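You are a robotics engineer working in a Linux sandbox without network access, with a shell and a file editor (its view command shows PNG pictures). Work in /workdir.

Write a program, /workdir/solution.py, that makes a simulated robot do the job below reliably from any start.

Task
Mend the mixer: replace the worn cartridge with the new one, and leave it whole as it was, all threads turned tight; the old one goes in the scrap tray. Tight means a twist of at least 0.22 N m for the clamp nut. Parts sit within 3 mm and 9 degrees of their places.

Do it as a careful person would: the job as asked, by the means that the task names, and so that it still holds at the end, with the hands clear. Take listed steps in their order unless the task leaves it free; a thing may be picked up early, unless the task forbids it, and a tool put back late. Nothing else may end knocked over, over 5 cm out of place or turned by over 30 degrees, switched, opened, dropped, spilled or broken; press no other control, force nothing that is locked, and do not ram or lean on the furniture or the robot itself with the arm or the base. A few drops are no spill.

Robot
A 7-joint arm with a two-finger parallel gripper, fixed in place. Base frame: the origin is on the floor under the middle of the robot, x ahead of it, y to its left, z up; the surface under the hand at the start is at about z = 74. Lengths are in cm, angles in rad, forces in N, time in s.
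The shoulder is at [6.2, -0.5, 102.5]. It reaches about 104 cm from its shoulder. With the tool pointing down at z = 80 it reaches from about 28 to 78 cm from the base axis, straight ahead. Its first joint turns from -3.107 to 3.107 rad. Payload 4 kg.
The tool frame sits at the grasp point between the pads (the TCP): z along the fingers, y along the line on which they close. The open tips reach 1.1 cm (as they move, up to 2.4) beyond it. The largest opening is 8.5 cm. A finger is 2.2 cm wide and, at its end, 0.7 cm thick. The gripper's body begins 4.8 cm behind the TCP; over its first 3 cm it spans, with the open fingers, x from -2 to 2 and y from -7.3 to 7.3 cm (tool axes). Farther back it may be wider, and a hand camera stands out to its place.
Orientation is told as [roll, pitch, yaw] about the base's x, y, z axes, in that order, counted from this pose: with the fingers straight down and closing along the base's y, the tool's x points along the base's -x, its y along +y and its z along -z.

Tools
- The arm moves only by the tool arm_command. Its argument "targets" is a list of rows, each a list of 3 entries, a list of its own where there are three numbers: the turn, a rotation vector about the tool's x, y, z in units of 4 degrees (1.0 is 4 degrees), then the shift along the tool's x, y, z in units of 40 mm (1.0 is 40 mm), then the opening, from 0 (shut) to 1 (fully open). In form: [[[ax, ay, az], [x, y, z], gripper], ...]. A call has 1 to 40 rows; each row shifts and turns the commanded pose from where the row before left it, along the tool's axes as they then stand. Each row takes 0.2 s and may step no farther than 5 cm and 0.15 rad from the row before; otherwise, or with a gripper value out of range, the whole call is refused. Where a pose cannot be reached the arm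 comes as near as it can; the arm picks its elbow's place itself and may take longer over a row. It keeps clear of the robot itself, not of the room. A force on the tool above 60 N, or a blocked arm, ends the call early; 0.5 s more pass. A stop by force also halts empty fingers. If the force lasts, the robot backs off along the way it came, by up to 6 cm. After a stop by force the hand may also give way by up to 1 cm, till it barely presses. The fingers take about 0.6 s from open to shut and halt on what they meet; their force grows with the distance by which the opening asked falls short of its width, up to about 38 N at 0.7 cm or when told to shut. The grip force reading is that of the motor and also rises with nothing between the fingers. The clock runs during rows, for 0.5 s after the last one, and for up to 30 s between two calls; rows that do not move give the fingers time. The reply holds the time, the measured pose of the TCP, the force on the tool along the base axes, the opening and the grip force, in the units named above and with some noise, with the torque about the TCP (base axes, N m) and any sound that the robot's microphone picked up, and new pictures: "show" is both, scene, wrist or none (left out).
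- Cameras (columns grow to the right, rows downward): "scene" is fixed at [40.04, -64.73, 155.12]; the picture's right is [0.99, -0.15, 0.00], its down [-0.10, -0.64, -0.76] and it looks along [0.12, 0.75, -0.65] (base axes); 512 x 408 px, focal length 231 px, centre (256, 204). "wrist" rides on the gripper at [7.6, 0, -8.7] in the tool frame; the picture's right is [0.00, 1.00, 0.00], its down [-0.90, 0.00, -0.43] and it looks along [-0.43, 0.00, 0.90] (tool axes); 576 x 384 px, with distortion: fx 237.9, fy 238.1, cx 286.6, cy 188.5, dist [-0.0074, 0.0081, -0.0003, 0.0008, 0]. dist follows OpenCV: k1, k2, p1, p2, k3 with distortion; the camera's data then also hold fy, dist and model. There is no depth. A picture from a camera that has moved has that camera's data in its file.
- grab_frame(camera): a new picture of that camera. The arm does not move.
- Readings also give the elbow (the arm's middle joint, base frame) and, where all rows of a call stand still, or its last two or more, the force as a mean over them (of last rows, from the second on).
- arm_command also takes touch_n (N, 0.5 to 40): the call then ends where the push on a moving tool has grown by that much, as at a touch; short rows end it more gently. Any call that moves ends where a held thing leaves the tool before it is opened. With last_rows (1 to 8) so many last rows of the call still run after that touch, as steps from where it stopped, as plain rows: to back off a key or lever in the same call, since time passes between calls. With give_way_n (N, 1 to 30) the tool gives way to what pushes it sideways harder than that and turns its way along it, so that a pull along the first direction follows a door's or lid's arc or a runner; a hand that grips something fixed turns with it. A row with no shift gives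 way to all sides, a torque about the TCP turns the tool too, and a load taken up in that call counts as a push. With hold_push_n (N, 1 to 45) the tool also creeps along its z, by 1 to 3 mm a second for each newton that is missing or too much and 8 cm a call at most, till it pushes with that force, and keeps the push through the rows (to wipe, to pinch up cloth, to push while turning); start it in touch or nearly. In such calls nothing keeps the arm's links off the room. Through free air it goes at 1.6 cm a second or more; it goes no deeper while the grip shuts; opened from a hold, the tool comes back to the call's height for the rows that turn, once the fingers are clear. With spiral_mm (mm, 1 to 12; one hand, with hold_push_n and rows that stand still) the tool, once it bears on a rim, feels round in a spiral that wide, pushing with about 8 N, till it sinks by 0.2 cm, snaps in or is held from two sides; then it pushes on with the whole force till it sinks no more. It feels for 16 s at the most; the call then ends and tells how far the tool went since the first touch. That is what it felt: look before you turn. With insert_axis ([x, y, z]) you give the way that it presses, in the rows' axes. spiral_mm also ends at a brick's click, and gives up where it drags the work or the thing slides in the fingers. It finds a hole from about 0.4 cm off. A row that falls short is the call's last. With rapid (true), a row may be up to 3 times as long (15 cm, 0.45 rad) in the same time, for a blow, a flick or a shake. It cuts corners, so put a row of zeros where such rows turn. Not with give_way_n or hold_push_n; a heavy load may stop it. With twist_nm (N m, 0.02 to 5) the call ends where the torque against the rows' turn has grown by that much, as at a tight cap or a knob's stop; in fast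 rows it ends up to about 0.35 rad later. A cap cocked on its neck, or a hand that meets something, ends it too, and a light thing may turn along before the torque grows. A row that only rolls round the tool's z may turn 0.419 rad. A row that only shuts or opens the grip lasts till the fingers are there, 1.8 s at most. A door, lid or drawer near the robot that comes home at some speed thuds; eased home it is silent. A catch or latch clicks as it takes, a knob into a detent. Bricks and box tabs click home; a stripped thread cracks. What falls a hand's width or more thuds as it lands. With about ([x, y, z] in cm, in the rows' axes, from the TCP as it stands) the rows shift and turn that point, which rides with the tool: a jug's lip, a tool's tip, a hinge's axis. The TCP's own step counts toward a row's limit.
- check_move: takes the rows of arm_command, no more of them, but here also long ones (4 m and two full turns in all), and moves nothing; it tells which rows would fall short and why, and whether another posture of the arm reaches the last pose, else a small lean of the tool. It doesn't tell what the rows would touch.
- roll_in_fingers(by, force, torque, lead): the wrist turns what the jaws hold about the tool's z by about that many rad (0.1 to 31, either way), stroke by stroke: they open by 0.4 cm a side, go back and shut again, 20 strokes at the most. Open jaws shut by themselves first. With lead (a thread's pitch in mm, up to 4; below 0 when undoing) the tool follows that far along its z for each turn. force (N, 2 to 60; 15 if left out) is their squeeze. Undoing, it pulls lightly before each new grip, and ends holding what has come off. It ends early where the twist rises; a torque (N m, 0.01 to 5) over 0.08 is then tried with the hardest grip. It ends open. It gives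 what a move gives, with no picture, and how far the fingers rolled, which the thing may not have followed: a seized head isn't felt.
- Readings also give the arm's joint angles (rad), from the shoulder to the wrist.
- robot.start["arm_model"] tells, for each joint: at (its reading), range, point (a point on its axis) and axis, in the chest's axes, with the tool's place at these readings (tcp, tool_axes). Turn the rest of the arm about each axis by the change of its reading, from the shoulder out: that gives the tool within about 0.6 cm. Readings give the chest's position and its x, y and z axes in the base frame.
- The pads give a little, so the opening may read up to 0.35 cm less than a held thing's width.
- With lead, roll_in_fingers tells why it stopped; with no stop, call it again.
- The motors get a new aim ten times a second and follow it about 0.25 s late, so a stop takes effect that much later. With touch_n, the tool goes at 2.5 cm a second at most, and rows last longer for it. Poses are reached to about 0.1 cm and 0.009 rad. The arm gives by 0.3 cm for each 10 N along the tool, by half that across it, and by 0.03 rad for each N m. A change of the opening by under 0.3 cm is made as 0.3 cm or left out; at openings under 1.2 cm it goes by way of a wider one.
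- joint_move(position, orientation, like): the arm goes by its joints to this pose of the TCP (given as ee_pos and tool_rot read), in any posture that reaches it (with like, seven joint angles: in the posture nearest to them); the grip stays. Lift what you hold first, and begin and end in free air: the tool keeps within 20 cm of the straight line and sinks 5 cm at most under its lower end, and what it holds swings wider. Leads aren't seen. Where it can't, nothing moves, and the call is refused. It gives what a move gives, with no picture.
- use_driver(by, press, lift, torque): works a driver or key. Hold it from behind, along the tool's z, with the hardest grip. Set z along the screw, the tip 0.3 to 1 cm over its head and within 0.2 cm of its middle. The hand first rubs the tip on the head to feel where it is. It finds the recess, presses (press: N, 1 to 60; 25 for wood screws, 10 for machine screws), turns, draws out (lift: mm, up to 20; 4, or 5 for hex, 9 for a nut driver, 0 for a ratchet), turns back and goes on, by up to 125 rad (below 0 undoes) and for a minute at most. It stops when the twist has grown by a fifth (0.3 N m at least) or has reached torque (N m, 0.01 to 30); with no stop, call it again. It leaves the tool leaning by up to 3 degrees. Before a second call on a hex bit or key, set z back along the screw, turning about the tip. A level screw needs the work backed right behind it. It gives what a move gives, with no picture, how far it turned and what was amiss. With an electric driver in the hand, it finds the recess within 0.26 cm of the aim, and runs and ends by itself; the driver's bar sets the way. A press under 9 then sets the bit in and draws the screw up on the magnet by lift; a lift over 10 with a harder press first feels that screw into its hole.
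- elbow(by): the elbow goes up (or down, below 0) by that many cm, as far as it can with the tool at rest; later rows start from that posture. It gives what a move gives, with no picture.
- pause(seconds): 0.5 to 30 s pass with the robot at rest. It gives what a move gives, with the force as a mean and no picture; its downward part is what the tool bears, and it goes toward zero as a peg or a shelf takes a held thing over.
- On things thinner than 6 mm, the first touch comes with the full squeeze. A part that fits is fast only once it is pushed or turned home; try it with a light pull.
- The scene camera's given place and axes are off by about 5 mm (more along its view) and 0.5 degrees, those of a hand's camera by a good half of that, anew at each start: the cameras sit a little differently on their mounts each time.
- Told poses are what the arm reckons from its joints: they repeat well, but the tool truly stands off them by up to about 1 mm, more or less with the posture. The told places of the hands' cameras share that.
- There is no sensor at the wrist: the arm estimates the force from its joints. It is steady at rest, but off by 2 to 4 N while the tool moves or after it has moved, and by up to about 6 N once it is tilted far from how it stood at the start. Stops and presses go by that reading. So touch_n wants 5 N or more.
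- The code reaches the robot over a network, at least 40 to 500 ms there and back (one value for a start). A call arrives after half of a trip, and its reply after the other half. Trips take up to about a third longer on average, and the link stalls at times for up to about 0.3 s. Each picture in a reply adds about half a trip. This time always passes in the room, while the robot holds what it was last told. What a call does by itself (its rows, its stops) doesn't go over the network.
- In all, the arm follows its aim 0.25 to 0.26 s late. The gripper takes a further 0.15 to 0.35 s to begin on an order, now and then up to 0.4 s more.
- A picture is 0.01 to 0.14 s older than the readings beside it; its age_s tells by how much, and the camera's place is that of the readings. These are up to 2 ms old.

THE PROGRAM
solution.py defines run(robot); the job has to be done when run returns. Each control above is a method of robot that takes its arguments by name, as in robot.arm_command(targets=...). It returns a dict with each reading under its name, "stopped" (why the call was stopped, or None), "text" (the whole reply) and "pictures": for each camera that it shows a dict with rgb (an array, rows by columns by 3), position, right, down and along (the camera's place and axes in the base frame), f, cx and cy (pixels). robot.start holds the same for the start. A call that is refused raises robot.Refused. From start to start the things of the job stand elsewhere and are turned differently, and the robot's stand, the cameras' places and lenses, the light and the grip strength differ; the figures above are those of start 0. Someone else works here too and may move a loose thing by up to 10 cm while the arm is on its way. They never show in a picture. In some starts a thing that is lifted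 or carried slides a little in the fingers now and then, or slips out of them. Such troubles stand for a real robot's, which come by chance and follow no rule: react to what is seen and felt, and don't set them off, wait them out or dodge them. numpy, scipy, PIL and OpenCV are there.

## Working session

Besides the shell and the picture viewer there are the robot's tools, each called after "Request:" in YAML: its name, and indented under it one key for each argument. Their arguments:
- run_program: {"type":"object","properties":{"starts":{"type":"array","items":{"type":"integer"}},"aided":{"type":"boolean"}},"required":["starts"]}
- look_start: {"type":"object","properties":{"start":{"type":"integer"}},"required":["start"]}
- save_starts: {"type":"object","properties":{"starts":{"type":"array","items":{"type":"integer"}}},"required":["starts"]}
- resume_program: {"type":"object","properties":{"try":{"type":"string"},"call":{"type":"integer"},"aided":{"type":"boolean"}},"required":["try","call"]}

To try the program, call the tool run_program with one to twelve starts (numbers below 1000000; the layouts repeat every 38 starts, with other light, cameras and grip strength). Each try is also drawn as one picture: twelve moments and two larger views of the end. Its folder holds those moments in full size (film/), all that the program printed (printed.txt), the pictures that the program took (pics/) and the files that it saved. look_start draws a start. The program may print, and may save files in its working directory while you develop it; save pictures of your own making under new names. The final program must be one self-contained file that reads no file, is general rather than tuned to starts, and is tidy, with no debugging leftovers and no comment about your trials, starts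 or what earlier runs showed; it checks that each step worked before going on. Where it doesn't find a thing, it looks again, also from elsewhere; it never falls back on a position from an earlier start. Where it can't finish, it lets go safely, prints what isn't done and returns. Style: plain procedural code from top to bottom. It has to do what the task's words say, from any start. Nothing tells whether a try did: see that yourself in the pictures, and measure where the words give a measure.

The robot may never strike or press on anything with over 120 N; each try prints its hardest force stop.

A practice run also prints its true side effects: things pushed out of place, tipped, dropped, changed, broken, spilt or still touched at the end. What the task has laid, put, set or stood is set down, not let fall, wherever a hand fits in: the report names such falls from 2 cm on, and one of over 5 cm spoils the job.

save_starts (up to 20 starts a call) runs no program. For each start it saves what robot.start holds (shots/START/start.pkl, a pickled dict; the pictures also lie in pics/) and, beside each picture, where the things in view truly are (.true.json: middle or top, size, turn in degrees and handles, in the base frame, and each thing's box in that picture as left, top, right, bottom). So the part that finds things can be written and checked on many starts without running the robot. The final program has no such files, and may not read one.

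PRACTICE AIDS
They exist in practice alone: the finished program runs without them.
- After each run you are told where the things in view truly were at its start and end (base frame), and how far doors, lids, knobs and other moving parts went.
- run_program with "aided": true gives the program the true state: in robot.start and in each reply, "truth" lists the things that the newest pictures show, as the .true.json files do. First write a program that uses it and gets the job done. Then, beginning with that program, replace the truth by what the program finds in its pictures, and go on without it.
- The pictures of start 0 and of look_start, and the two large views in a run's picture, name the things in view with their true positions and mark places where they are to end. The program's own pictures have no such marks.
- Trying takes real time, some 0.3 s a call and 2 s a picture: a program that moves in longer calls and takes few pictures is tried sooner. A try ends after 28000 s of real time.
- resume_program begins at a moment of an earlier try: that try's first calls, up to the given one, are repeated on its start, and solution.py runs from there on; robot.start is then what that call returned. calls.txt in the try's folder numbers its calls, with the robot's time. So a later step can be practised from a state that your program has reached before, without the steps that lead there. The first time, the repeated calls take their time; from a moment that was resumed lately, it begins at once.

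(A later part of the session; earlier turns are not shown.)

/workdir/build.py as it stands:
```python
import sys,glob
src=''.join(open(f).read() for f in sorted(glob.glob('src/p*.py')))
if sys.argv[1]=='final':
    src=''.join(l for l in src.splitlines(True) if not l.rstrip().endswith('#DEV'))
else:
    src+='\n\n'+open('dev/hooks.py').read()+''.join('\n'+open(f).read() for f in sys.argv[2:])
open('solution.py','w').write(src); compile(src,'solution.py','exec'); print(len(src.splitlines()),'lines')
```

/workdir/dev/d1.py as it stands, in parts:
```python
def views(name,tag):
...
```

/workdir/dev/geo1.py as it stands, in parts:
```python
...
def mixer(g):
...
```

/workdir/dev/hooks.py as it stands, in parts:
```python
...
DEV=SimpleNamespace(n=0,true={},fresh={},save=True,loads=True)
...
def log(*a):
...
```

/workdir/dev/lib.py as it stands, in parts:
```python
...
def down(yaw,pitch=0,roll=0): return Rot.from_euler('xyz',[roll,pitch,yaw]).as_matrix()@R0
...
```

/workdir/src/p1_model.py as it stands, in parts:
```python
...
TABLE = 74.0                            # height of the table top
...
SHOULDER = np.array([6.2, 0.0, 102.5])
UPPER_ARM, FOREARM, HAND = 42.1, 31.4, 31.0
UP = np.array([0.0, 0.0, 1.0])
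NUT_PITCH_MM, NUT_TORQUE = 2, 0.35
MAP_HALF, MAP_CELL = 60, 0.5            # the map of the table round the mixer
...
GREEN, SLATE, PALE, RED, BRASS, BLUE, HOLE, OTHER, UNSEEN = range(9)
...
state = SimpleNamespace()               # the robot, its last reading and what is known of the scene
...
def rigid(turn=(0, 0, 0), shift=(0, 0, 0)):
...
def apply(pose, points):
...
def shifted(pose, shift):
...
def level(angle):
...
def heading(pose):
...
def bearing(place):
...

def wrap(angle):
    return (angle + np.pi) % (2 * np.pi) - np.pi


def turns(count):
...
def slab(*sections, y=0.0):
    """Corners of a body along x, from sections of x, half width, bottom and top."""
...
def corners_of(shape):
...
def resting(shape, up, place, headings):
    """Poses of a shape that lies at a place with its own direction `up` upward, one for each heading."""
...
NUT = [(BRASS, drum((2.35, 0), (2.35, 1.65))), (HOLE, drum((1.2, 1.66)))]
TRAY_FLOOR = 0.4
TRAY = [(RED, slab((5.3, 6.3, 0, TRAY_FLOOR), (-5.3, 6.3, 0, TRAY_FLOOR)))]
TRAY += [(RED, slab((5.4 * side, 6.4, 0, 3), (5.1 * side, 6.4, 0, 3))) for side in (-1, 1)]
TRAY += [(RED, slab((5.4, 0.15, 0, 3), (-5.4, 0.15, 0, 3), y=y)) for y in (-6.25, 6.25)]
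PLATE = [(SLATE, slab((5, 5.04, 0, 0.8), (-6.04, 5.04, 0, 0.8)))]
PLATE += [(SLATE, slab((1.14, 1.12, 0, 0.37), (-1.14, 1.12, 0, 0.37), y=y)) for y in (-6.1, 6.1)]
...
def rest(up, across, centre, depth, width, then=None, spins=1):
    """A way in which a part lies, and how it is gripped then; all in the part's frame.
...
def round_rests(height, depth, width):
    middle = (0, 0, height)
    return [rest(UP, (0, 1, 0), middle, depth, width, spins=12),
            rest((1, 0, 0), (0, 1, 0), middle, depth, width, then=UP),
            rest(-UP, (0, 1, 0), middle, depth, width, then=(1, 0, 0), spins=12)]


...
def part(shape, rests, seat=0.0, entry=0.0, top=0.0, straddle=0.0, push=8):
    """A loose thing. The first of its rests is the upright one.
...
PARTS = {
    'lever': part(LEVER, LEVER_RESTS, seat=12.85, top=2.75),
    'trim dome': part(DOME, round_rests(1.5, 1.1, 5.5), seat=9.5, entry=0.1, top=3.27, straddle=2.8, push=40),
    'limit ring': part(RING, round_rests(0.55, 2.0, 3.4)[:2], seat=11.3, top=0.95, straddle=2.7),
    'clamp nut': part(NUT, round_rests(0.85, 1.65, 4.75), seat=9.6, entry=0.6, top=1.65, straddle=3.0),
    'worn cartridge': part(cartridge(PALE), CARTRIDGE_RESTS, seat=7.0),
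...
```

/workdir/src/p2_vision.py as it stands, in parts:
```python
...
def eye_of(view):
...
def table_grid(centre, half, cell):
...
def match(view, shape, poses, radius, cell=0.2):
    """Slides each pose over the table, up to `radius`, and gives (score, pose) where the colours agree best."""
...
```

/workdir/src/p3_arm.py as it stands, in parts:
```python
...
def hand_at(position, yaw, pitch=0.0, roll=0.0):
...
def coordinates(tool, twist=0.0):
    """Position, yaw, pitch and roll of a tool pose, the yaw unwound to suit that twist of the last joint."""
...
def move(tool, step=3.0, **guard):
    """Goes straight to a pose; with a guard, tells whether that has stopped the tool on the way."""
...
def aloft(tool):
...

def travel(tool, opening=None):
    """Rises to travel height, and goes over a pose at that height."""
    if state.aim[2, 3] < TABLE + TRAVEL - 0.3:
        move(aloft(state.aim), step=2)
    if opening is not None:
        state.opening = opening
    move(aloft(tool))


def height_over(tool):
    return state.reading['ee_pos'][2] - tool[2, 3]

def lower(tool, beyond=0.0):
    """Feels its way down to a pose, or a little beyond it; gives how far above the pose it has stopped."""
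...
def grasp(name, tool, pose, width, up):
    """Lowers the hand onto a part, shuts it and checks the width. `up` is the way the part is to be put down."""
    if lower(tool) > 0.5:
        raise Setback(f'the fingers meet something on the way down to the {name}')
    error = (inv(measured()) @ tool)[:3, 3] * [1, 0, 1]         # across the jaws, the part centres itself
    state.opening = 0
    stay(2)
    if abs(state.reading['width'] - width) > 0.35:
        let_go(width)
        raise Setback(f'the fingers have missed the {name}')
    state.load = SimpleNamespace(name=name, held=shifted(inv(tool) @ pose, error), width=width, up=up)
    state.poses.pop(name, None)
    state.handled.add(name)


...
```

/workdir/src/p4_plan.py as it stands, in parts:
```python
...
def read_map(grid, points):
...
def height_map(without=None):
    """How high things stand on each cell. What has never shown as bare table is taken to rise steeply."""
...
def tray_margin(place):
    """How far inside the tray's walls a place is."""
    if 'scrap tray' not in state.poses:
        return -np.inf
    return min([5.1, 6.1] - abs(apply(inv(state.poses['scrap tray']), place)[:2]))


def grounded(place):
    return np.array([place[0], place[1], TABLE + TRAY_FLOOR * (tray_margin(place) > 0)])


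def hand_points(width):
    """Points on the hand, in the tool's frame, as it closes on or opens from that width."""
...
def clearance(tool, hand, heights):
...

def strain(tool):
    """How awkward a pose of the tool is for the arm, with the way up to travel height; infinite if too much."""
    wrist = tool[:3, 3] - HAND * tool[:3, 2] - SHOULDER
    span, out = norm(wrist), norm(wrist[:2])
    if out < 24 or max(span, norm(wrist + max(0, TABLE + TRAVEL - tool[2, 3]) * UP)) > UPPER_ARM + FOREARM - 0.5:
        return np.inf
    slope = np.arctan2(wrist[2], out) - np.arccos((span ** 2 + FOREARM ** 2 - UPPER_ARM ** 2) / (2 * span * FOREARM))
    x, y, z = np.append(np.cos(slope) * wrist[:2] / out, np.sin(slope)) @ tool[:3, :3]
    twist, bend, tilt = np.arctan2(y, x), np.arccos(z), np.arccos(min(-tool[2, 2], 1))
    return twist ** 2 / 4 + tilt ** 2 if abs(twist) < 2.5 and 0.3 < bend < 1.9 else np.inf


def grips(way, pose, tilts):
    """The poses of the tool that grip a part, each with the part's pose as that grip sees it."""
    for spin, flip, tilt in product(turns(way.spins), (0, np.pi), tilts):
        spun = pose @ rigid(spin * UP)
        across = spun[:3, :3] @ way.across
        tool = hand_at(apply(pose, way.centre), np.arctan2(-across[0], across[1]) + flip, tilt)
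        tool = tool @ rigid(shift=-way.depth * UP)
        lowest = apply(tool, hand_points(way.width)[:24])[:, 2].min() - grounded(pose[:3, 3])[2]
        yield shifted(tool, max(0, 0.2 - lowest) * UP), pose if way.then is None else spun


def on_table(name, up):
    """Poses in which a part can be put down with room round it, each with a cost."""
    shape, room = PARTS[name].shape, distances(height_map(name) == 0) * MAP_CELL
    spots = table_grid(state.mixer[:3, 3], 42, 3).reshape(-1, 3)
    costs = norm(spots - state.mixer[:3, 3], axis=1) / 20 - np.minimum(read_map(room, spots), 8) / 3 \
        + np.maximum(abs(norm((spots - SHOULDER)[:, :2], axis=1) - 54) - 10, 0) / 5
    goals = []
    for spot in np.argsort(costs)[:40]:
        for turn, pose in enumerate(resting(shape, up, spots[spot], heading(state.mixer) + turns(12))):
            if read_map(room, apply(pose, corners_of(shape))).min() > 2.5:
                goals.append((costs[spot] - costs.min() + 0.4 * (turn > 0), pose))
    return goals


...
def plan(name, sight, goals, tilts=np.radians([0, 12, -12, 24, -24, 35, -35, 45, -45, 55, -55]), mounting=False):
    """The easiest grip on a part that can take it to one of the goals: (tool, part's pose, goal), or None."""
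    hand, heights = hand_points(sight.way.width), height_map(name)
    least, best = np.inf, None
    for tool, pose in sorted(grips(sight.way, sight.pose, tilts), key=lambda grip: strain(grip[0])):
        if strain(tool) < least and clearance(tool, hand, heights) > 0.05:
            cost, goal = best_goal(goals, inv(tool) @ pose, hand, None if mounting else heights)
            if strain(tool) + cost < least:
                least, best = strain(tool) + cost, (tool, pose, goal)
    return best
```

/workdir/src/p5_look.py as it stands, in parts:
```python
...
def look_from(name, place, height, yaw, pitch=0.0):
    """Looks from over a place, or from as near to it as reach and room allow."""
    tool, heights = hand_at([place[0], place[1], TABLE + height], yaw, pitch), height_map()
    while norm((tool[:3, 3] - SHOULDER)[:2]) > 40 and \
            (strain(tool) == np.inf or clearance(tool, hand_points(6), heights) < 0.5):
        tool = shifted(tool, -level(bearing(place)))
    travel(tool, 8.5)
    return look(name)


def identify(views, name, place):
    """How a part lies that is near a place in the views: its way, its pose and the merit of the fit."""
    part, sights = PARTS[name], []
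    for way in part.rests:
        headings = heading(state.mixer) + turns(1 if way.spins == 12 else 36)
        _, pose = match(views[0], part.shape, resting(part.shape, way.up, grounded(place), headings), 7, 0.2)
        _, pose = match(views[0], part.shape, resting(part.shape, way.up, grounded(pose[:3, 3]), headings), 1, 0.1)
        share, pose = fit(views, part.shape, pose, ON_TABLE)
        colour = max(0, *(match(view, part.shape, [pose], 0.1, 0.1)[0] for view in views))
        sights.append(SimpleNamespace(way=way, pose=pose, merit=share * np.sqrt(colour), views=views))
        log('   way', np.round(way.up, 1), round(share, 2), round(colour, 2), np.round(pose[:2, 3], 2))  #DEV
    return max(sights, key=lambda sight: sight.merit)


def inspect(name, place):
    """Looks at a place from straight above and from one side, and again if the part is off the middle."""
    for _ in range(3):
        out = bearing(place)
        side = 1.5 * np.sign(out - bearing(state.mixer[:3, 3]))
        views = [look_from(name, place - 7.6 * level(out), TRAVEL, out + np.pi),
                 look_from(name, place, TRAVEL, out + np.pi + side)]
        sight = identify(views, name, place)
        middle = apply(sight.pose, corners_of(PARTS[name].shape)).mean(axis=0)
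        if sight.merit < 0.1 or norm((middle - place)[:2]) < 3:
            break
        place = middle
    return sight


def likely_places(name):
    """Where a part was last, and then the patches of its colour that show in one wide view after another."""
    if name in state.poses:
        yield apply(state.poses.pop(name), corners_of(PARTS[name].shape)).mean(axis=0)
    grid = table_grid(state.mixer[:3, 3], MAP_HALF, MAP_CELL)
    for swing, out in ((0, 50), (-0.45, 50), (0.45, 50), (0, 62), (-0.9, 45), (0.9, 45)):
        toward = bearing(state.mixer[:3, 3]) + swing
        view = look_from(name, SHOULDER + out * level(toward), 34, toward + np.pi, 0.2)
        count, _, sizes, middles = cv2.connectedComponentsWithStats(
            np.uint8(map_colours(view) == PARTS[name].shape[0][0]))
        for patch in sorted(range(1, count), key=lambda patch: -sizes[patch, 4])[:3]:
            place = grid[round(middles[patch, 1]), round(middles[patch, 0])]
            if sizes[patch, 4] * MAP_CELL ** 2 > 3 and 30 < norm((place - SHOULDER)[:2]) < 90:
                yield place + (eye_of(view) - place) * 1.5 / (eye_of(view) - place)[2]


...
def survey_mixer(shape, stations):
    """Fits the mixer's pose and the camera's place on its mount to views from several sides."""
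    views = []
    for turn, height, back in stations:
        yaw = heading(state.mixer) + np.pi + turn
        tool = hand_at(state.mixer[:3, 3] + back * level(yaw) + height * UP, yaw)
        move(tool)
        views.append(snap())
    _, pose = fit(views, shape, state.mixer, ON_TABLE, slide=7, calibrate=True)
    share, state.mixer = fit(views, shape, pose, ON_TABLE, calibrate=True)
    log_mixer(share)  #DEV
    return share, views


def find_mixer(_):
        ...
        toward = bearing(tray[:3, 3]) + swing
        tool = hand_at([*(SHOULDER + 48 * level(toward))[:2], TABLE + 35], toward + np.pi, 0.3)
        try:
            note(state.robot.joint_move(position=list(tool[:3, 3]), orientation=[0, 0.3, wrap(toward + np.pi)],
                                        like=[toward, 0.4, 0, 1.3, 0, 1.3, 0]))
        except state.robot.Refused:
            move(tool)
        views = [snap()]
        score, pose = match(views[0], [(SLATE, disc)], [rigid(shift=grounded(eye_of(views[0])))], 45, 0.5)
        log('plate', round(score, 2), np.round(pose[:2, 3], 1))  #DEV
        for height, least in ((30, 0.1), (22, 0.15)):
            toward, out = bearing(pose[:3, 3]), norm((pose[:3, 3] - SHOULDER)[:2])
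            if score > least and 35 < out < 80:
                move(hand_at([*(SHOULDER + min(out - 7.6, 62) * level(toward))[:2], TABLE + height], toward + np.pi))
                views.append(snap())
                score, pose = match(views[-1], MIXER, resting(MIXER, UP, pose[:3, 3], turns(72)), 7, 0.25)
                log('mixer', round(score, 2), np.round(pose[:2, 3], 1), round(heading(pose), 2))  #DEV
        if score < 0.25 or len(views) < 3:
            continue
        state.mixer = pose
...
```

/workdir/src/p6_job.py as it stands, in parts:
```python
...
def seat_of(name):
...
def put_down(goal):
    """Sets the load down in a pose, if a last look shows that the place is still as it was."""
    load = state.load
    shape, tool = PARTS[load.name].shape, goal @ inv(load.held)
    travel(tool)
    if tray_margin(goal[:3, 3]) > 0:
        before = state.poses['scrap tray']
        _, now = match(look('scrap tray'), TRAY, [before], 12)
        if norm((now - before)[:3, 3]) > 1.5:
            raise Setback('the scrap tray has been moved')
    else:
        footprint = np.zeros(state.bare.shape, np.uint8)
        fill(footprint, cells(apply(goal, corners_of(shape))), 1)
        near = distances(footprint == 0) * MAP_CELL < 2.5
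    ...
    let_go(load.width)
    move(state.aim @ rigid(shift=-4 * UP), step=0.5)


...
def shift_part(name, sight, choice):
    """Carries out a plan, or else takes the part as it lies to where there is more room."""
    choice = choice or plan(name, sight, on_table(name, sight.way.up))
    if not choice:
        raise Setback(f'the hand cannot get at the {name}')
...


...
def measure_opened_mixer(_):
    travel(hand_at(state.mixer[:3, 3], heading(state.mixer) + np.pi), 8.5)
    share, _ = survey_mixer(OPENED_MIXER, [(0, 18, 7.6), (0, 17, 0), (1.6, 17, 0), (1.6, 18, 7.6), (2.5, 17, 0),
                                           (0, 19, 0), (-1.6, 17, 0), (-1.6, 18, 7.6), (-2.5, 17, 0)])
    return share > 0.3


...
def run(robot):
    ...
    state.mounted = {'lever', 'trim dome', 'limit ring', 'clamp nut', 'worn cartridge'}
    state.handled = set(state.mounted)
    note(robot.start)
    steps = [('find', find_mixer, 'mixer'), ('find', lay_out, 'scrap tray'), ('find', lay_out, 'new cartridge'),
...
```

```bash
cd /workdir && for s in 12 20 35 3 5 6; do echo == $s; grep "entry\|put down\|pressed\|pushed\|spiral\|PLAN" runs/019_start$s/log.txt | tr -s ' ' | tr '\n' ';' | cut -c1-900; echo; done; grep -h "^LOAD" runs/019_start*/log.txt | awk '{print}' | grep -v "err \[ *-\?0\.[01][0-9]* \+ *-\?0\.[01][0-9]* \+ *-\?0\.[01][0-9]* *\].*tilt 0" | cut -c1-120 | head -70
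```

```text
== 12
 put down lever -0.06; put down trim dome -0.04; put down limit ring 0.07; put down clamp nut 0.27; put down worn cartridge 0.08; entry new cartridge 2.66; pushed 0.03; pressed home new cartridge 0.04; entry clamp nut 1.08; after spiral 0.55; pressed home clamp nut 0.06; entry limit ring 0.03; pressed home limit ring 0.07; entry trim dome 0.14; pressed home trim dome 0.12; entry lever 0.18; pressed home lever 0.05;

== 20
 put down lever -0.06; put down trim dome 0.06; put down limit ring 0.08; put down clamp nut 0.15; put down worn cartridge 0.0; entry new cartridge 2.58; pushed -0.01; pressed home new cartridge 0.04; entry clamp nut 0.57; pressed home clamp nut 0.08; entry limit ring 0.06; pressed home limit ring 0.09; entry trim dome 0.2; pressed home trim dome 0.14; entry lever 0.22; pressed home lever 0.11;

== 35
 put down lever 0.0; put down trim dome -0.06; put down limit ring 0.04; put down clamp nut 0.08; put down worn cartridge 0.13;PLAN new cartridge [78.07 -9.79 81.82 3.46 0.21 0. ] -> [51.26 19.86 81.82 3.66 0.21 0. ]; put down new cartridge 0.12; entry new cartridge 2.49; pushed -0.03; pressed home new cartridge 0.02; entry clamp nut 1.08; after spiral 0.55; pressed home clamp nut 0.08; entry limit ring 0.0; pressed home limit ring 0.08; entry trim dome 0.15; pressed home trim dome 0.09; entry lever 0.15; pressed home lever 0.07;

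== 3
 put down lever 0.01; put down trim dome 0.03; put down limit ring 0.04; put down clamp nut 0.08; put down worn cartridge -0.0; entry new cartridge 2.66; pushed 0.06; pressed home new cartridge 0.04; entry clamp nut 0.66; pressed home clamp nut 0.09; entry limit ring 0.02; pressed home limit ring 0.05; entry trim dome 0.21; pressed home trim dome 0.12; entry lever 0.23; pressed home lever 0.08;

== 5
 put down lever -0.04; put down trim dome 0.06; put down limit ring -0.0; put down clamp nut 0.51; put down worn cartridge 0.25; entry new cartridge 2.66; pushed 0.18; pressed home new cartridge 0.03; entry clamp nut 0.61; pressed home clamp nut 0.09; entry limit ring -0.02; pressed home limit ring 0.08; entry trim dome 0.15; pressed home trim dome 0.13; entry lever 0.14; pressed home lever 0.11;

== 6
 put down lever -0.06; put down trim dome 0.06; put down limit ring -0.01; put down clamp nut 0.2; put down worn cartridge 0.29; entry new cartridge 2.75; pushed 0.11; pressed home new cartridge 0.03; entry clamp nut 0.7; pressed home clamp nut 0.07; entry limit ring -0.02; pressed home limit ring 0.07; entry trim dome 1.75; after spiral 0.18; pressed home trim dome 0.09; entry lever 0.22; pressed home lever 0.08;

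LOAD taken lever err [ 0.12  0.1  -0.03] yaw err 0.1 true tilt 3
LOAD over goal lever err [ 0.13  0.03 -0.07] yaw err 0.1 true tilt 3
LOAD over goal trim dome err [0.04 0.02 0.  ] yaw err 0.1 true tilt 0
LOAD taken limit ring err [0.07 0.   0.03] yaw err 0.1 true tilt 0
LOAD over goal limit ring err [ 0.04 -0.    0.14] yaw err 0.1 true tilt 0
LOAD taken clamp nut err [ 0.07 -0.01  0.17] yaw err -179.4 true tilt 1
LOAD over goal clamp nut err [-0.02  0.07  0.25] yaw err -179.7 true tilt 1
LOAD over goal worn cartridge err [ 0.08 -0.01  0.  ] yaw err 0.2 true tilt 0
LOAD picked clamp nut err [ 0.    0.02 -0.07] yaw err -179.1 true tilt 0
LOAD over seat clamp nut err [-0.04  0.11 -0.59] yaw err -176.0 true tilt 1
LOAD touch clamp nut err [ 0.02  0.05 -0.52] yaw err -176.0 true tilt 0
LOAD picked limit ring err [ 0.06  0.01 -0.  ] yaw err -0.3 true tilt 0
LOAD picked trim dome err [ 0.07 -0.    0.01] yaw err -0.6 true tilt 0
LOAD touch lever err [0.19 0.05 0.06] yaw err 1.1 true tilt 1
LOAD taken lever err [ 0.07 -0.04 -0.03] yaw err -0.0 true tilt 3
LOAD over goal lever err [ 0.04 -0.01 -0.08] yaw err 0.0 true tilt 3
LOAD taken trim dome err [ 0.    0.01 -0.06] yaw err -0.1 true tilt 0
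LOAD over goal trim dome err [-0.02  0.03  0.  ] yaw err 0.0 true tilt 4
LOAD over goal limit ring err [-0.02  0.    0.02] yaw err -0.1 true tilt 0
LOAD taken clamp nut err [0.   0.01 0.26] yaw err 0.5 true tilt 0
LOAD over goal clamp nut err [-0.06 -0.05  0.31] yaw err 5.0 true tilt 0
LOAD over goal worn cartridge err [-0.01  0.01 -0.01] yaw err 0.0 true tilt 2
LOAD picked clamp nut err [ 0.04 -0.   -0.07] yaw err 5.3 true tilt 0
LOAD over seat clamp nut err [-0.05  0.   -0.01] yaw err 4.8 true tilt 0
LOAD touch clamp nut err [-0.02  0.    0.01] yaw err 4.8 true tilt 1
LOAD over seat limit ring err [ 0.04 -0.    0.01] yaw err 0.1 true tilt 0
LOAD picked trim dome err [ 0.   -0.02 -0.06] yaw err -0.4 true tilt 0
LOAD touch trim dome err [-0.    0.03 -0.02] yaw err -1.0 true tilt 0
LOAD taken lever err [ 0.08  0.02 -0.07] yaw err 0.1 true tilt 3
LOAD over goal lever err [ 0.07 -0.04 -0.03] yaw err 0.1 true tilt 3
LOAD taken trim dome err [ 0.04 -0.   -0.02] yaw err -0.1 true tilt 0
LOAD taken limit ring err [0.02 0.   0.01] yaw err 0.2 true tilt 0
LOAD taken clamp nut err [ 0.03 -0.    0.16] yaw err -179.9 true tilt 1
LOAD over goal clamp nut err [-0.07  0.03  0.17] yaw err -179.8 true tilt 1
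LOAD over goal worn cartridge err [ 0.    0.12 -0.07] yaw err 0.3 true tilt 0
LOAD over seat new cartridge err [ 0.   -0.02  0.01] yaw err 0.1 true tilt 0
LOAD over seat clamp nut err [-0.04 -0.   -0.02] yaw err -179.8 true tilt 1
LOAD touch trim dome err [ 0.06 -0.01 -0.06] yaw err -0.7 true tilt 1
LOAD taken lever err [-0.01 -0.12 -0.02] yaw err 0.3 true tilt 3
LOAD over goal lever err [-0.08 -0.02 -0.2 ] yaw err 0.2 true tilt 3
LOAD picked new cartridge err [ 0.04 -0.01 -0.  ] yaw err 0.4 true tilt 0
LOAD over seat new cartridge err [-0.01  0.03 -0.  ] yaw err -0.0 true tilt 0
LOAD touch new cartridge err [-0.01  0.   -0.04] yaw err 0.1 true tilt 0
LOAD picked clamp nut err [ 0.    0.01 -0.1 ] yaw err -179.8 true tilt 0
LOAD touch clamp nut err [ 0.02  0.03 -0.  ] yaw err -179.8 true tilt 0
LOAD touch trim dome err [ 0.   -0.03  0.04] yaw err -0.1 true tilt 0
LOAD taken lever err [-0.01 -0.02 -0.05] yaw err -0.2 true tilt 3
LOAD over goal lever err [-0.12 -0.   -0.1 ] yaw err -0.2 true tilt 3
LOAD taken trim dome err [-0.04 -0.    0.03] yaw err -0.2 true tilt 0
LOAD over goal limit ring err [-0.03  0.01 -0.04] yaw err -0.2 true tilt 1
LOAD taken clamp nut err [-0.01  0.03  0.36] yaw err -179.6 true tilt 0
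LOAD over goal clamp nut err [-0.1  -0.05  0.28] yaw err -179.7 true tilt 0
LOAD picked new cartridge err [-0.06 -0.    0.04] yaw err 0.3 true tilt 0
LOAD over seat new cartridge err [-0.02  0.03  0.49] yaw err -0.0 true tilt 0
LOAD touch new cartridge err [-0.03 -0.01  0.52] yaw err -0.1 true tilt 0
LOAD over seat limit ring err [-0.05  0.01 -0.44] yaw err -14.9 true tilt 0
LOAD touch limit ring err [-0.07  0.04 -0.46] yaw err -14.9 true tilt 0
LOAD taken lever err [0.06 0.01 0.01] yaw err -0.1 true tilt 3
LOAD over goal lever err [ 0.08 -0.    0.02] yaw err 0.0 true tilt 3
LOAD taken clamp nut err [ 0.02 -0.03  0.02] yaw err 179.7 true tilt 1
LOAD over goal clamp nut err [-0.04  0.07 -0.02] yaw err 179.1 true tilt 1
LOAD picked limit ring err [-0.02 -0.01  0.  ] yaw err 0.2 true tilt 0
LOAD touch limit ring err [ 0.   -0.06  0.  ] yaw err 0.2 true tilt 0
LOAD taken lever err [ 0.05 -0.01 -0.02] yaw err -0.1 true tilt 3
LOAD over goal lever err [-0.04  0.05 -0.05] yaw err -0.1 true tilt 3
LOAD over goal limit ring err [ 0.04  0.08 -0.  ] yaw err -0.0 true tilt 0
LOAD taken clamp nut err [0.02 0.07 0.22] yaw err -0.2 true tilt 1
LOAD over goal clamp nut err [-0.    0.05  0.35] yaw err 0.3 true tilt 1
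LOAD over goal new cartridge err [-0.01  0.09  0.62] yaw err 0.4 true tilt 0
LOAD touch clamp nut err [-0.    0.07  0.02] yaw err 0.0 true tilt 0
```

```bash
cd /workdir && cat > dev/arm1.py <<'E'
import re,glob,numpy as np
exec(''.join(open(f).read() for f in sorted(glob.glob('src/p[1234]*.py'))))
rows=[]
for f in glob.glob('runs/01[89]_*/log.txt'):
    for l in open(f):
        m=re.search(r' p \[(.*?)\] \[(.*?)\] F.* j \[(.*?)\]',l)
        if m:
            p=np.array(eval(m[1]));r=eval(m[2]);j=np.array(m[3].split(),float)
            tool=hand_at(p,*r[::-1])
            wrist = tool[:3, 3] - HAND * tool[:3, 2] - SHOULDER
            span, out = norm(wrist), norm(wrist[:2])
            sp=min(span,73.49)
            slope = np.arctan2(wrist[2], out) - np.arccos((sp ** 2 + FOREARM ** 2 - UPPER_ARM ** 2) / (2 * sp * FOREARM))
            x, y, z = np.append(np.cos(slope) * wrist[:2] / out, np.sin(slope)) @ tool[:3, :3]
            rows.append((np.degrees(np.arccos(min(1,-tool[2,2]))),span,out,np.arccos(z),j[5],np.arctan2(y,x),j[6],j[3],j[2],j[4],'out of reach' in l))
R=np.array(rows);np.set_printoptions(precision=2,suppress=True,linewidth=200)
print(len(R)); 
T=R[R[:,0]>20]; print('tilt span out bend j6 twist j7 j4 j3 j5 short'); print(T[::max(1,len(T)//60)])
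S=R[R[:,-1]>0]; print('short span range',S[S[:,7]<0.15][:,1].min(),S[S[:,7]<0.15][:,1].max()); print('ok span max',np.sort(R[R[:,-1]==0][:,1])[-10:])
E
python dev/arm1.py
```

```text
3825
tilt span out bend j6 twist j7 j4 j3 j5 short
[[24.29 69.43 66.66  1.07  1.2   0.37  0.6   0.7   0.6  -0.8   0.  ]
 [24.12 54.76 54.38  0.41  0.6   0.4   0.9   1.5   0.5  -0.9   0.  ]
 [64.57 63.67 62.73  1.6   1.7   1.25  1.3   1.1   0.2  -1.1   0.  ]
 [45.32 70.47 70.35  1.32  1.3  -1.88 -1.4   0.6   1.4  -0.6   0.  ]
 [42.   68.09 66.62  2.05  2.1  -0.19 -0.3   0.8  -0.3   0.    1.  ]
 [44.12 69.94 69.77  2.04  2.   -0.16 -0.2   0.6  -0.2   0.1   1.  ]
 [41.83 69.64 69.01  2.05  2.1  -0.16 -0.3   0.6  -0.2   0.    1.  ]
 [39.73 69.34 68.11  2.05  2.1  -0.16 -0.3   0.7  -0.2   0.    1.  ]
 [24.12 56.87 55.88  1.36  1.4  -0.15 -0.2   1.4  -0.1   0.    0.  ]
 [66.12 65.27 63.8   1.45  1.2  -2.37 -2.1   1.    0.7   0.4   0.  ]
 [44.86 62.67 62.54  1.17  1.   -2.19 -1.9   1.1   0.5   0.3   0.  ]
 [44.98 67.26 67.19  1.82  1.8  -0.13 -0.2   0.8  -0.2   0.    0.  ]
 [42.8  69.77 69.3   2.05  2.1  -0.16 -0.2   0.6  -0.2   0.    1.  ]
 [44.69 70.53 70.42  1.74  1.7   2.16  1.9   0.5  -0.8   0.1   0.  ]
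 [54.89 72.94 72.4   2.04  2.    1.97  1.8   0.2  -1.2   0.2   0.  ]
 [60.92 68.25 67.97  2.    2.   -0.53 -0.6   0.8  -0.1   0.8   0.  ]
 [60.94 70.76 70.5   2.11  2.   -0.46 -0.3   0.6   0.4   0.5   0.  ]
 [45.21 69.16 67.96  1.7   1.6   2.02  1.8   0.7  -0.6  -0.2   0.  ]
 [54.83 68.85 68.85  1.67  1.5   2.18  1.9   0.7  -0.9   0.    0.  ]
 [35.07 69.05 68.98  1.82  1.8   0.08  0.    0.7  -0.1   0.2   0.  ]
 [33.18 71.51 70.45  2.05  2.1   0.1   0.1   0.4  -0.    0.1   1.  ]
 [30.44 71.07 68.99  2.04  2.    0.1   0.1   0.5   0.1   0.    1.  ]
 [45.21 35.27 35.01  0.75  0.9  -0.11 -0.2   2.2   0.2  -2.    0.  ]
 [45.21 70.23 69.05  1.76  1.7   2.01  1.8   0.6  -0.7  -0.1   0.  ]
 [33.12 70.   67.91  2.03  2.    0.1   0.1   0.6  -0.1   0.1   0.  ]
 [33.98 71.38 70.6   2.03  2.    0.09  0.1   0.5  -0.    0.1   1.  ]
 [25.6  39.   37.09  0.3   0.3  -0.8  -0.5   2.1   0.2   0.5   0.  ]
 [64.57 64.75 64.6   1.5   1.3  -0.87 -0.7   1.    0.5   0.7   0.  ]
 [44.92 56.04 56.04  0.52  0.2   1.95  0.7   1.4  -0.8   0.3   0.  ]
 [43.78 69.51 68.19  2.08  2.1  -0.45 -0.6   0.6  -0.5   0.    1.  ]
 [44.01 70.81 70.45  2.06  2.   -0.44 -0.6   0.5  -0.4  -0.    1.  ]
 [42.27 70.45 69.48  2.07  2.   -0.46 -0.6   0.6  -0.4  -0.    1.  ]
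 [64.96 58.55 57.53  1.61  1.5   0.84  0.7   1.3  -0.3  -0.4   0.  ]
 [25.1  38.48 33.4   0.55  0.5  -1.17 -1.    2.1   0.3   0.4   0.  ]
 [24.18 69.55 69.14  1.59  1.6   0.77  0.7   0.7  -0.2   0.5   0.  ]
 [66.18 69.86 68.59  1.66  1.5  -2.24 -2.    0.7   0.8   0.2   0.  ]
 [64.57 72.21 71.63  1.98  2.   -0.33 -0.3   0.4   0.2   0.7   0.  ]
 [44.81 66.43 66.36  1.73  1.7   0.62  0.6   0.9  -0.    0.5   0.  ]
 [44.81 63.84 63.77  1.25  1.1  -2.18 -1.7   1.1   0.8  -0.    0.  ]
 [54.89 65.25 64.85  1.35  1.1  -2.25 -1.8   1.    0.8   0.1   0.  ]
 [34.95 62.68 62.61  1.53  1.5  -0.38 -0.4   1.1   0.   -0.3   0.  ]
 [44.98 33.22 30.61  0.72  0.8   0.8   0.8   2.2  -0.2   1.4   0.  ]
 [55.23 72.12 71.6   1.92  1.8   1.98  1.8   0.4  -0.8  -0.1   0.  ]
 [35.18 60.66 60.57  1.48  1.5  -0.37 -0.3   1.2   0.1  -0.4   0.  ]
 [25.42 52.35 51.32  0.51  0.6   0.68  0.8   1.6   0.2  -0.7   0.  ]
 [35.29 71.22 70.92  1.38  1.6   1.49  1.9   0.5   2.   -1.4   0.  ]
 [34.75 73.37 71.52  1.8   1.9   1.48  1.5   0.    2.   -1.4   1.  ]
 [34.16 73.44 71.62  2.    2.1   1.13  1.2   0.    2.   -1.4   1.  ]
 [34.03 73.32 71.38  1.99  2.1   1.09  1.2   0.1   1.8  -1.1   1.  ]
 [33.69 73.29 71.32  2.01  2.1   1.01  1.1   0.1   1.3  -0.7   1.  ]
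 [33.33 73.   71.04  2.05  2.1   0.8   0.9   0.2   0.6  -0.1   1.  ]
 [45.21 67.73 66.5   1.44  1.4   1.83  1.7   0.8  -0.4  -0.5   0.  ]
 [45.09 66.76 66.76  1.29  1.2   2.    1.9   0.9  -0.3  -0.5   0.  ]
 [44.69 67.94 66.68  1.45  1.4   1.83  1.7   0.8  -0.3  -0.5   0.  ]
 [45.21 66.88 66.81  1.32  1.2   1.97  1.9   0.8  -0.3  -0.6   0.  ]
 [45.03 66.79 66.74  1.26  1.2   2.03  1.9   0.9  -0.3  -0.6   0.  ]
 [45.21 65.07 65.07  0.9   0.7  -1.74 -1.4   1.    0.6   0.2   0.  ]
 [44.81 64.09 64.02  1.68  1.7  -0.23 -0.3   1.   -0.1  -0.1   0.  ]
 [20.83 36.36 32.42  0.35  0.4  -0.21 -0.1   2.1   0.1   0.1   0.  ]
 [64.83 72.9  72.04  1.8   1.8   0.81  0.7   0.2  -0.6  -0.5   0.  ]
 [64.21 72.82 72.68  1.93  1.9   0.64  0.6   0.2  -0.6  -0.5   0.  ]]
short span range 73.2108206003113 73.43806219533124
ok span max [72.92 72.92 72.93 72.93 72.94 72.97 73.03 73.05 73.25 73.36]
```

```bash
cd /workdir && grep -H -B1 "left the tool" runs/*/log.txt runs/*/printed.txt 2>/dev/null | cut -c1-200 | head -40
```

```text
runs/015_start25/log.txt-      err [0.01 0.03 0.17] [-0.002  0.003  0.   ]
runs/015_start25/log.txt:move t 334.4 p [45.76, -44.05, 93.48] [0.002, 0.0, 2.354] F [-1.2, -0.9, 0.7] w 0.0 31.8 j [-0.7  0.8  0.2  1.1 -0.1  1.3  0.1] stopped in row 5: the held thing left the tool;
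--
runs/017_start0/log.txt-   pressed home trim dome 0.08
runs/017_start0/log.txt:      . press_home<mount t 701.7 p [67.47, 14.05, 89.2] [0.002, 0.003, -3.139] F [1.1, 2.6, 4.1] w 2.77 j [ 0.2  0.9 -0.   1.   0.   1.3 -0.2] stopped in row 3: the held thing 
--
runs/017_start25/log.txt-   pressed home trim dome 0.1
runs/017_start25/log.txt:      . press_home<mount t 707.7 p [39.88, -55.5, 90.27] [-0.002, -0.004, 2.354] F [-0.7, -1.1, -0.1] w 2.81 j [-1.   0.9  0.2  0.8 -0.1  1.4  0.3] stopped in row 5: the held 
--
runs/018_start1/log.txt-      . travel<put_down t 200.1 p [45.28, 19.64, 93.53] [-0.004, 0.0, 3.128] F [1.8, 0.9, -1.6] w 5.43 j [ 0.3  0.4 -0.2  1.7  0.1  1.  -0.6]  
runs/018_start1/log.txt:      . travel<put_down t 202.7 p [60.07, 3.65, 93.53] [-0.002, 0.002, 3.136] F [0.8, 3.7, 0.3] w 0.0 j [-0.   0.6 -0.2  1.3  0.1  1.2 -0.2] stopped in row 8: the held thing le
--
runs/018_start3/log.txt-LOAD picked lever err [-0.05  0.05  0.07] yaw err 179.4 true tilt 175
runs/018_start3/log.txt:      . travel<put_down t 99.8 p [67.97, -0.57, 84.54] [0.0, 0.778, -1.33] F [3.4, 2.1, -2.2] w 0.24 j [-0.5  1.4 -0.8  0.5  0.1  1.7  1.9] stopped in row 5: the held thing lef
--
runs/018_start3/log.txt-      . travel<put_down t 182.8 p [51.83, 21.15, 93.53] [0.002, 0.211, -2.999] F [0.1, -0.8, -2.0] w 0.68 j [ 0.1  0.5 -0.5  1.7  0.4  0.9 -0.7]  
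runs/018_start3/log.txt:      . travel<put_down t 185.2 p [52.7, 23.91, 93.59] [1.052, -0.199, -2.973] F [1.4, 0.7, 2.8] w 0.0 j [ 0.8  1.2 -0.1  0.8  0.8  2.  -0.6] stopped in row 9: the held thing l
--
runs/019_start1/log.txt-   pressed home trim dome 0.07
runs/019_start1/log.txt:      . press_home<mount t 740.5 p [67.69, 9.09, 89.21] [0.0, 0.003, -3.14] F [1.1, 0.5, 3.8] w 2.52 j [ 0.2  0.9  0.   1.  -0.   1.3 -0.1] stopped in row 2: the held thing lef
--
runs/019_start1/log.txt-LOAD picked lever err [-0.04  0.03 -0.04] yaw err -0.1 true tilt 0
runs/019_start1/log.txt:      . travel<mount t 768.0 p [61.64, 24.15, 87.06] [0.0, 0.002, -3.126] F [2.1, 2.2, -1.1] w 0.0 j [ 0.4  0.9  0.   1.1 -0.   1.2 -0.4] stopped in row 6: the held thing left 
--
runs/019_start12/log.txt-   pressed home trim dome 0.12
runs/019_start12/log.txt:      . press_home<mount t 724.4 p [72.56, -0.87, 89.27] [0.0, 0.003, -3.141] F [0.4, 0.4, 0.8] w 2.08 j [-0.   1.   0.   0.7 -0.   1.4  0. ] stopped in row 2: the held thing 
--
runs/019_start2/log.txt-   pressed home trim dome 0.1
runs/019_start2/log.txt:      . press_home<mount t 692.7 p [67.58, 8.98, 89.24] [0.002, 0.003, -3.14] F [0.0, -3.0, 1.1] w 2.52 j [ 0.1  0.9  0.   1.  -0.   1.3 -0.1] stopped in row 2: the held thing 
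--
runs/019_start20/log.txt-   pressed home trim dome 0.14
runs/019_start20/log.txt:      . press_home<mount t 781.4 p [19.01, -57.46, 89.25] [0.0, 0.0, 1.573] F [0.6, -0.5, 3.2] w 2.85 j [-1.2  0.8  0.3  1.2 -0.2  1.2 -0.1] stopped in row 2: the held thing l
--
runs/019_start21/log.txt-LOAD over goal limit ring err [-0.03  0.01 -0.04] yaw err -0.2 true tilt 1
runs/019_start21/log.txt:      . lower<put_down t 199.0 p [59.51, 31.02, 80.87] [-0.005, 0.001, -3.138] F [0.1, -0.3, -0.7] w 1.32 j [ 0.5  0.9 -0.   1.1 -0.   1.1 -0.5] stopped in row 27: the held th
--
runs/019_start21/log.txt-   pressed home trim dome 0.04
runs/019_start21/log.txt:      . press_home<mount t 812.6 p [62.48, 3.98, 89.21] [-0.004, -0.003, 3.14] F [-1.2, 0.2, 1.1] w 1.79 j [ 0.   0.7 -0.   1.3  0.   1.1 -0.1] stopped in row 2: the held thin
--
runs/019_start3/log.txt-   pressed home trim dome 0.12
```

```bash
cd /workdir && cp -r src dev/src_019 && python - <<'E'
import re
def sub(f,a,b,n=1):
    s=open(f).read(); assert s.count(a)>=1,(f,a); open(f,'w').write(s.replace(a,b) if n==0 else s.replace(a,b,n))
p1,p3,p4,p5,p6=['src/'+x for x in('p1_model.py','p3_arm.py','p4_plan.py','p5_look.py','p6_job.py')]
# model
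sub(p1,"rest((1, 0, 0), (0, 1, 0), middle, depth, width, then=UP),","rest((1, 0, 0), (0, 1, 0), middle, depth, width, then=(0.4, 0, 0.92)),")
sub(p1,"""def wrap(angle):""","""def reach_of(place):
    return norm((place - SHOULDER)[:2])


def lean_of(tool):
    return np.arccos(min(-tool[2, 2], 1))


def wrap(angle):""")
sub(p1,"TRAY_FLOOR = 0.4\n","TRAY_FLOOR, PLATE_TOP = 0.4, 0.8\n")
sub(p1,"PLATE = [(SLATE, slab((5, 5.04, 0, 0.8), (-6.04, 5.04, 0, 0.8)))]","PLATE = [(SLATE, slab((5, 5.04, 0, PLATE_TOP), (-6.04, 5.04, 0, PLATE_TOP)))]")
# arm
sub(p3,'''def travel(tool, opening=None):
    """Rises to travel height, and goes over a pose at that height."""
''','''def strain(tool):
    """How awkward a pose of the tool is for the arm; infinite if it can't take it, draw back and rise from it."""
    places = np.array([tool[:3, 3], tool[:3, 3] - DRAW_BACK * tool[:3, 2], aloft(tool)[:3, 3]])
    wrists = places - HAND * tool[:3, 2] - SHOULDER
    span, out = norm(wrists, axis=1), norm(wrists[:, :2], axis=1)
    if out.min() < 24 or span.max() > UPPER_ARM + FOREARM - 0.5:
        return np.inf
    slope = np.arcsin(wrists[:, 2] / span) - np.arccos((span ** 2 + FOREARM ** 2 - UPPER_ARM ** 2) / (2 * span * FOREARM))
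    x, y, z = (np.column_stack([wrists[:, :2] * (np.cos(slope) / out)[:, None], np.sin(slope)]) @ tool[:3, :3]).T
    twist, bend = abs(np.arctan2(y, x)).max(), np.arccos(z)
    return twist ** 2 / 4 + lean_of(tool) ** 2 if twist < 2.5 and bend.min() > 0.3 and bend.max() < 1.92 else np.inf


def within_reach(tool):
    """A pose, drawn toward the shoulder as far as the arm needs."""
    while strain(tool) == np.inf and reach_of(tool[:3, 3]) > 55:
        tool = shifted(tool, -0.5 * level(bearing(tool[:3, 3])))
    return tool


def travel(tool, opening=None):
    """Rises to travel height, and goes over a pose at that height. On the way the hand hangs straight down."""
''')
sub(p3,"""        state.opening = opening
    move(aloft(tool))
""","""        state.opening = opening
    for end in (state.aim, tool):
        if lean_of(end) > 0.35:
            move(within_reach(hand_at(aloft(end)[:3, 3], coordinates(end)[3])))
    move(aloft(tool))
""")
sub(p1,"UP = np.array([0.0, 0.0, 1.0])\n","DRAW_BACK = 4.0                         # how far the hand draws back from what it has put down\nUP = np.array([0.0, 0.0, 1.0])\n")
sub(p3,"""    if lower(tool) > 0.5:
        raise""","""    state.failed.append(tool)
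    if lower(tool) > 0.5:
        raise""")
sub(p3,"""    state.poses.pop(name, None)
    state.handled.add(name)
""","""    state.failed.pop()
    state.poses.pop(name, None)
    state.handled.add(name)
""")
# plans
s=open(p4).read()
a=s.index('def strain(tool):'); b=s.index('def on_table(')
s=s[:a]+'''def grips(way, pose, tilts, heights):
    """The poses of the tool that grip a part, each with the part's pose as that grip sees it."""
    centre, tips = apply(pose, way.centre), hand_points(way.width)[:24]
    for spin, flip, tilt in product(turns(way.spins), (0, np.pi), tilts):
        spun = pose @ rigid(spin * UP)
        across = spun[:3, :3] @ way.across
        tool = hand_at(centre, np.arctan2(-across[0], across[1]) + flip, tilt) @ rigid(shift=-way.depth * UP)
        lift = min(0.2 - clearance(tool, tips, heights), centre[2] - apply(tool, tips)[:, 2].min())
        tool = shifted(tool, max(0, lift) * UP)
        if all(norm(tool - failed) > 0.3 for failed in state.failed):
            yield tool, pose if way.then is None else spun


'''+s[b:]
s=s.replace("grips(sight.way, sight.pose, tilts)","grips(sight.way, sight.pose, tilts, heights)")
s=s.replace('''def grounded(place):
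    return np.array([place[0], place[1], TABLE + TRAY_FLOOR * (tray_margin(place) > 0)])
''','''def grounded(place):
    """The point under a place on the table, the tray's floor or the mixer's plate."""
    on_plate = max(abs(apply(inv(state.mixer), place)[:2] + [0.5, 0])) < 5
    return np.array([place[0], place[1], TABLE + PLATE_TOP * on_plate + TRAY_FLOOR * (tray_margin(place) > 0)])
''')
open(p4,'w').write(s)
# looking
sub(p5,'''    tool, heights = hand_at([place[0], place[1], TABLE + height], yaw, pitch), height_map()
    while norm((tool[:3, 3] - SHOULDER)[:2]) > 40 and \\
            (strain(tool) == np.inf or clearance(tool, hand_points(6), heights) < 0.5):
''','''    tool, heights = within_reach(hand_at([place[0], place[1], TABLE + height], yaw, pitch)), height_map()
    while reach_of(tool[:3, 3]) > 40 and clearance(tool, hand_points(6), heights) < 0.5:
''')
sub(p5,'''    part, sights = PARTS[name], []
    for way in part.rests:
        headings = heading(state.mixer) + turns(1 if way.spins == 12 else 36)
        _, pose = match(views[0], part.shape, resting(part.shape, way.up, grounded(place), headings), 7, 0.2)
        _, pose = match(views[0], part.shape, resting(part.shape, way.up, grounded(pose[:3, 3]), headings), 1, 0.1)
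        share, pose''','''    part, sights = PARTS[name], []
    axis = state.poses.get(name, np.eye(4))[:2, 2]      # a part that was laid on its side has not swapped ends
    for way in part.rests:
        headings, pose = heading(state.mixer) + turns(1 if way.spins == 12 else 36), rigid(shift=place)
        for radius, cell in ((7, 0.2), (1, 0.1)):
            poses = resting(part.shape, way.up, grounded(pose[:3, 3]), headings)
            _, pose = match(views[0], part.shape, [pose for pose in poses if pose[:2, 2] @ axis > -0.6], radius, cell)
        share, pose''')
sub(p5,"apply(state.poses.pop(name), corners_of","apply(state.poses[name], corners_of")
sub(p5,"((0, 50), (-0.45, 50), (0.45, 50), (0, 62), (-0.9, 45), (0.9, 45))","((0, 50), (0, 36), (-0.45, 50), (0.45, 50), (0, 62), (-0.8, 40), (0.8, 40))")
sub(p5,"30 < norm((place - SHOULDER)[:2]) < 90","22 < reach_of(place) < 90")
sub(p5,"""                return sight
    return None""","""                return sight
    state.poses.pop(name, None)
    return None""")
sub(p5,"""        yaw = heading(state.mixer) + np.pi + turn
        tool = hand_at(state.mixer[:3, 3] + back * level(yaw) + height * UP, yaw)
        move(tool)
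""","""        yaw = bearing(state.mixer[:3, 3]) + np.pi + turn
        move(within_reach(hand_at(state.mixer[:3, 3] + back * level(yaw) + height * UP, yaw)))
""")
sub(p5,"[rigid(shift=grounded(eye_of(views[0])))]","[rigid(shift=(*eye_of(views[0])[:2], TABLE))]")
sub(p5,"bearing(pose[:3, 3]), norm((pose[:3, 3] - SHOULDER)[:2])","bearing(pose[:3, 3]), reach_of(pose[:3, 3])")
# job
sub(p6,"(2.5, 17, 0)","(2.4, 17, 0)"); sub(p6,"(-2.5, 17, 0)","(-2.4, 17, 0)")
sub(p6,"rigid(shift=-4 * UP)","rigid(shift=-DRAW_BACK * UP)")
sub(p6,"""    choice = choice or plan(name, sight, on_table(name, sight.way.up))
""","""    then = UP if sight.way.then is None else sight.way.then     # the hand leans best to the left and right
    choice = choice or plan(name, sight, [(cost, pose) for cost, pose in on_table(name, sight.way.up)
                                          if abs(pose[:3, :3] @ then @ level(bearing(pose[:3, 3]))) < 0.3])
""")
sub(p6,"    state.handled = set(state.mounted)\n","    state.handled, state.failed = set(state.mounted), []\n")
E
python build.py dev
cat > dev/plan1.py <<'E'
# offline: can every way of lying be brought upright?
import glob,numpy as np,time,sys
exec(''.join(l for f in sorted(glob.glob('src/p*.py')) for l in open(f) if '#DEV' not in l))
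rng=np.random.default_rng(int(sys.argv[1])); 
def setup():
    state.mixer=rigid(shift=(rng.choice([62.5,67.5,72.5]),rng.choice([-1,4,9,14,19]),74)); state.failed=[]
    g=table_grid(state.mixer[:3,3],MAP_HALF,MAP_CELL)
    state.bare=(g[...,0]>38)&(g[...,0]<state.mixer[0,3]+16)&(abs(g[...,1]-state.mixer[1,3])<45)
    state.poses={'scrap tray':shifted(state.mixer,(-2,-30,0)),'new cartridge':shifted(state.mixer,(-6,-18,0))}
res={}
got=[]
def pick_up(name,sight,tool,pose,goal): got.append((tool,pose,goal))
def put_down(goal): pass
for name in PARTS:
  if name in('scrap tray','worn cartridge'): continue
  for wi,way in enumerate(PARTS[name].rests):
    out=[];t0=time.time()
    for k in range(int(sys.argv[2])):
        setup(); state.poses.pop(name,None)
        H=height_map()
        while 1:
            place=state.mixer[:3,3]+[rng.uniform(-25,8),rng.uniform(-22,22),0]
            pose=resting(PARTS[name].shape,way.up,place,[rng.uniform(0,6.28)])[0]
            if read_map(H,apply(pose,corners_of(PARTS[name].shape))).max()==0: break
        w=way; n=0; r='L'; p0=pose
        for n in range(7):
            sight=SimpleNamespace(way=w,pose=pose); state.poses[name]=pose
            try:
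                if w.then is None:
                    if plan(name,sight,[(0,seat_of(name))],tilts=[0],mounting=True): r=str(n); break
                    shift_part(name,sight,None)
                else: shift_part(name,sight,plan(name,sight,on_table(name,w.then)))
            except Setback as e:
                r='X'; 
                if len(sys.argv)>3: print(name,wi,n,np.round(pose[:2,3]-state.mixer[:2,3],1),round(reach_of(pose[:3,3])),np.round(pose[:3,:3]@w.across,1))
                break
            goal=got[-1][2]
            cands=[(x,goal) for x in PARTS[name].rests]
            w=max(PARTS[name].rests,key=lambda x:x.up@goal[2,:3])
            if name=='lever' and goal[2,2]>0.8: w=PARTS[name].rests[0]
            fix=Rotation.align_vectors([UP],[goal[:3,:3]@w.up])[0].as_rotvec()
            pose=rigid(fix,goal[:3,3])@shifted(goal,-goal[:3,3]); pose[2,3]+=74-apply(pose,corners_of(PARTS[name].shape))[:,2].min()
        out.append(r)
    print(name,np.round(way.up,1),''.join(out),'%.1fs'%((time.time()-t0)/len(out)),flush=True)
E
timeout 570 python dev/plan1.py 0 14 v
```

```text
1082 lines
lever 0 0 [  3.3 -20.5] 73 [ 1.  -0.1  0. ]
lever 0 0 [-11.1 -20.8] 59 [-0.7  0.7  0. ]
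lever 0 0 [-13.8  -4.8] 47 [0.6 0.8 0. ]
lever [0. 0. 1.] 00XXL0X0100L00 0.1s
lever [0.5 0.  0.9] 11111L1L1L11L1 0.2s
lever [-0.1  0.  -1. ] L32322222LL2L2 0.9s
lever 3 0 [5.8 8.1] 68 [0.9 0.4 0. ]
lever 3 0 [  4.7 -18.2] 74 [ 0.9 -0.3  0. ]
lever [ 0.1 -1.   0. ] L111LXLL1XLLLL 0.4s
lever 4 0 [-22.3  -6.5] 44 [-0.1  1.   0. ]
lever 4 0 [-22.1  -3.3] 35 [0.6 0.8 0. ]
lever 4 0 [-2.8 11.5] 62 [ 0.6 -0.8  0. ]
lever [0.1 1.  0. ] L112X1LX111LXL 0.3s
trim dome [0. 0. 1.] 00010000000000 0.0s
trim dome 1 0 [-10.2  -4.1] 58 [-0.9 -0.3  0. ]
trim dome [1. 0. 0.] 111111X1111111 0.2s
trim dome [-0. -0. -1.] 32222232232222 2.6s
limit ring [0. 0. 1.] 00101000000000 0.1s
limit ring [1. 0. 0.] 22112122211121 0.4s
clamp nut [0. 0. 1.] 00000000000100 0.0s
clamp nut [1. 0. 0.] 11112111111121 0.3s
clamp nut [-0. -0. -1.] 22222222322332 2.8s
new cartridge [0. 0. 1.] 00000001000000 0.0s
new cartridge 1 0 [-11.   7.] 58 [ 0.2 -1.   0. ]
new cartridge [1. 0. 0.] 222211111122X2 0.4s
```

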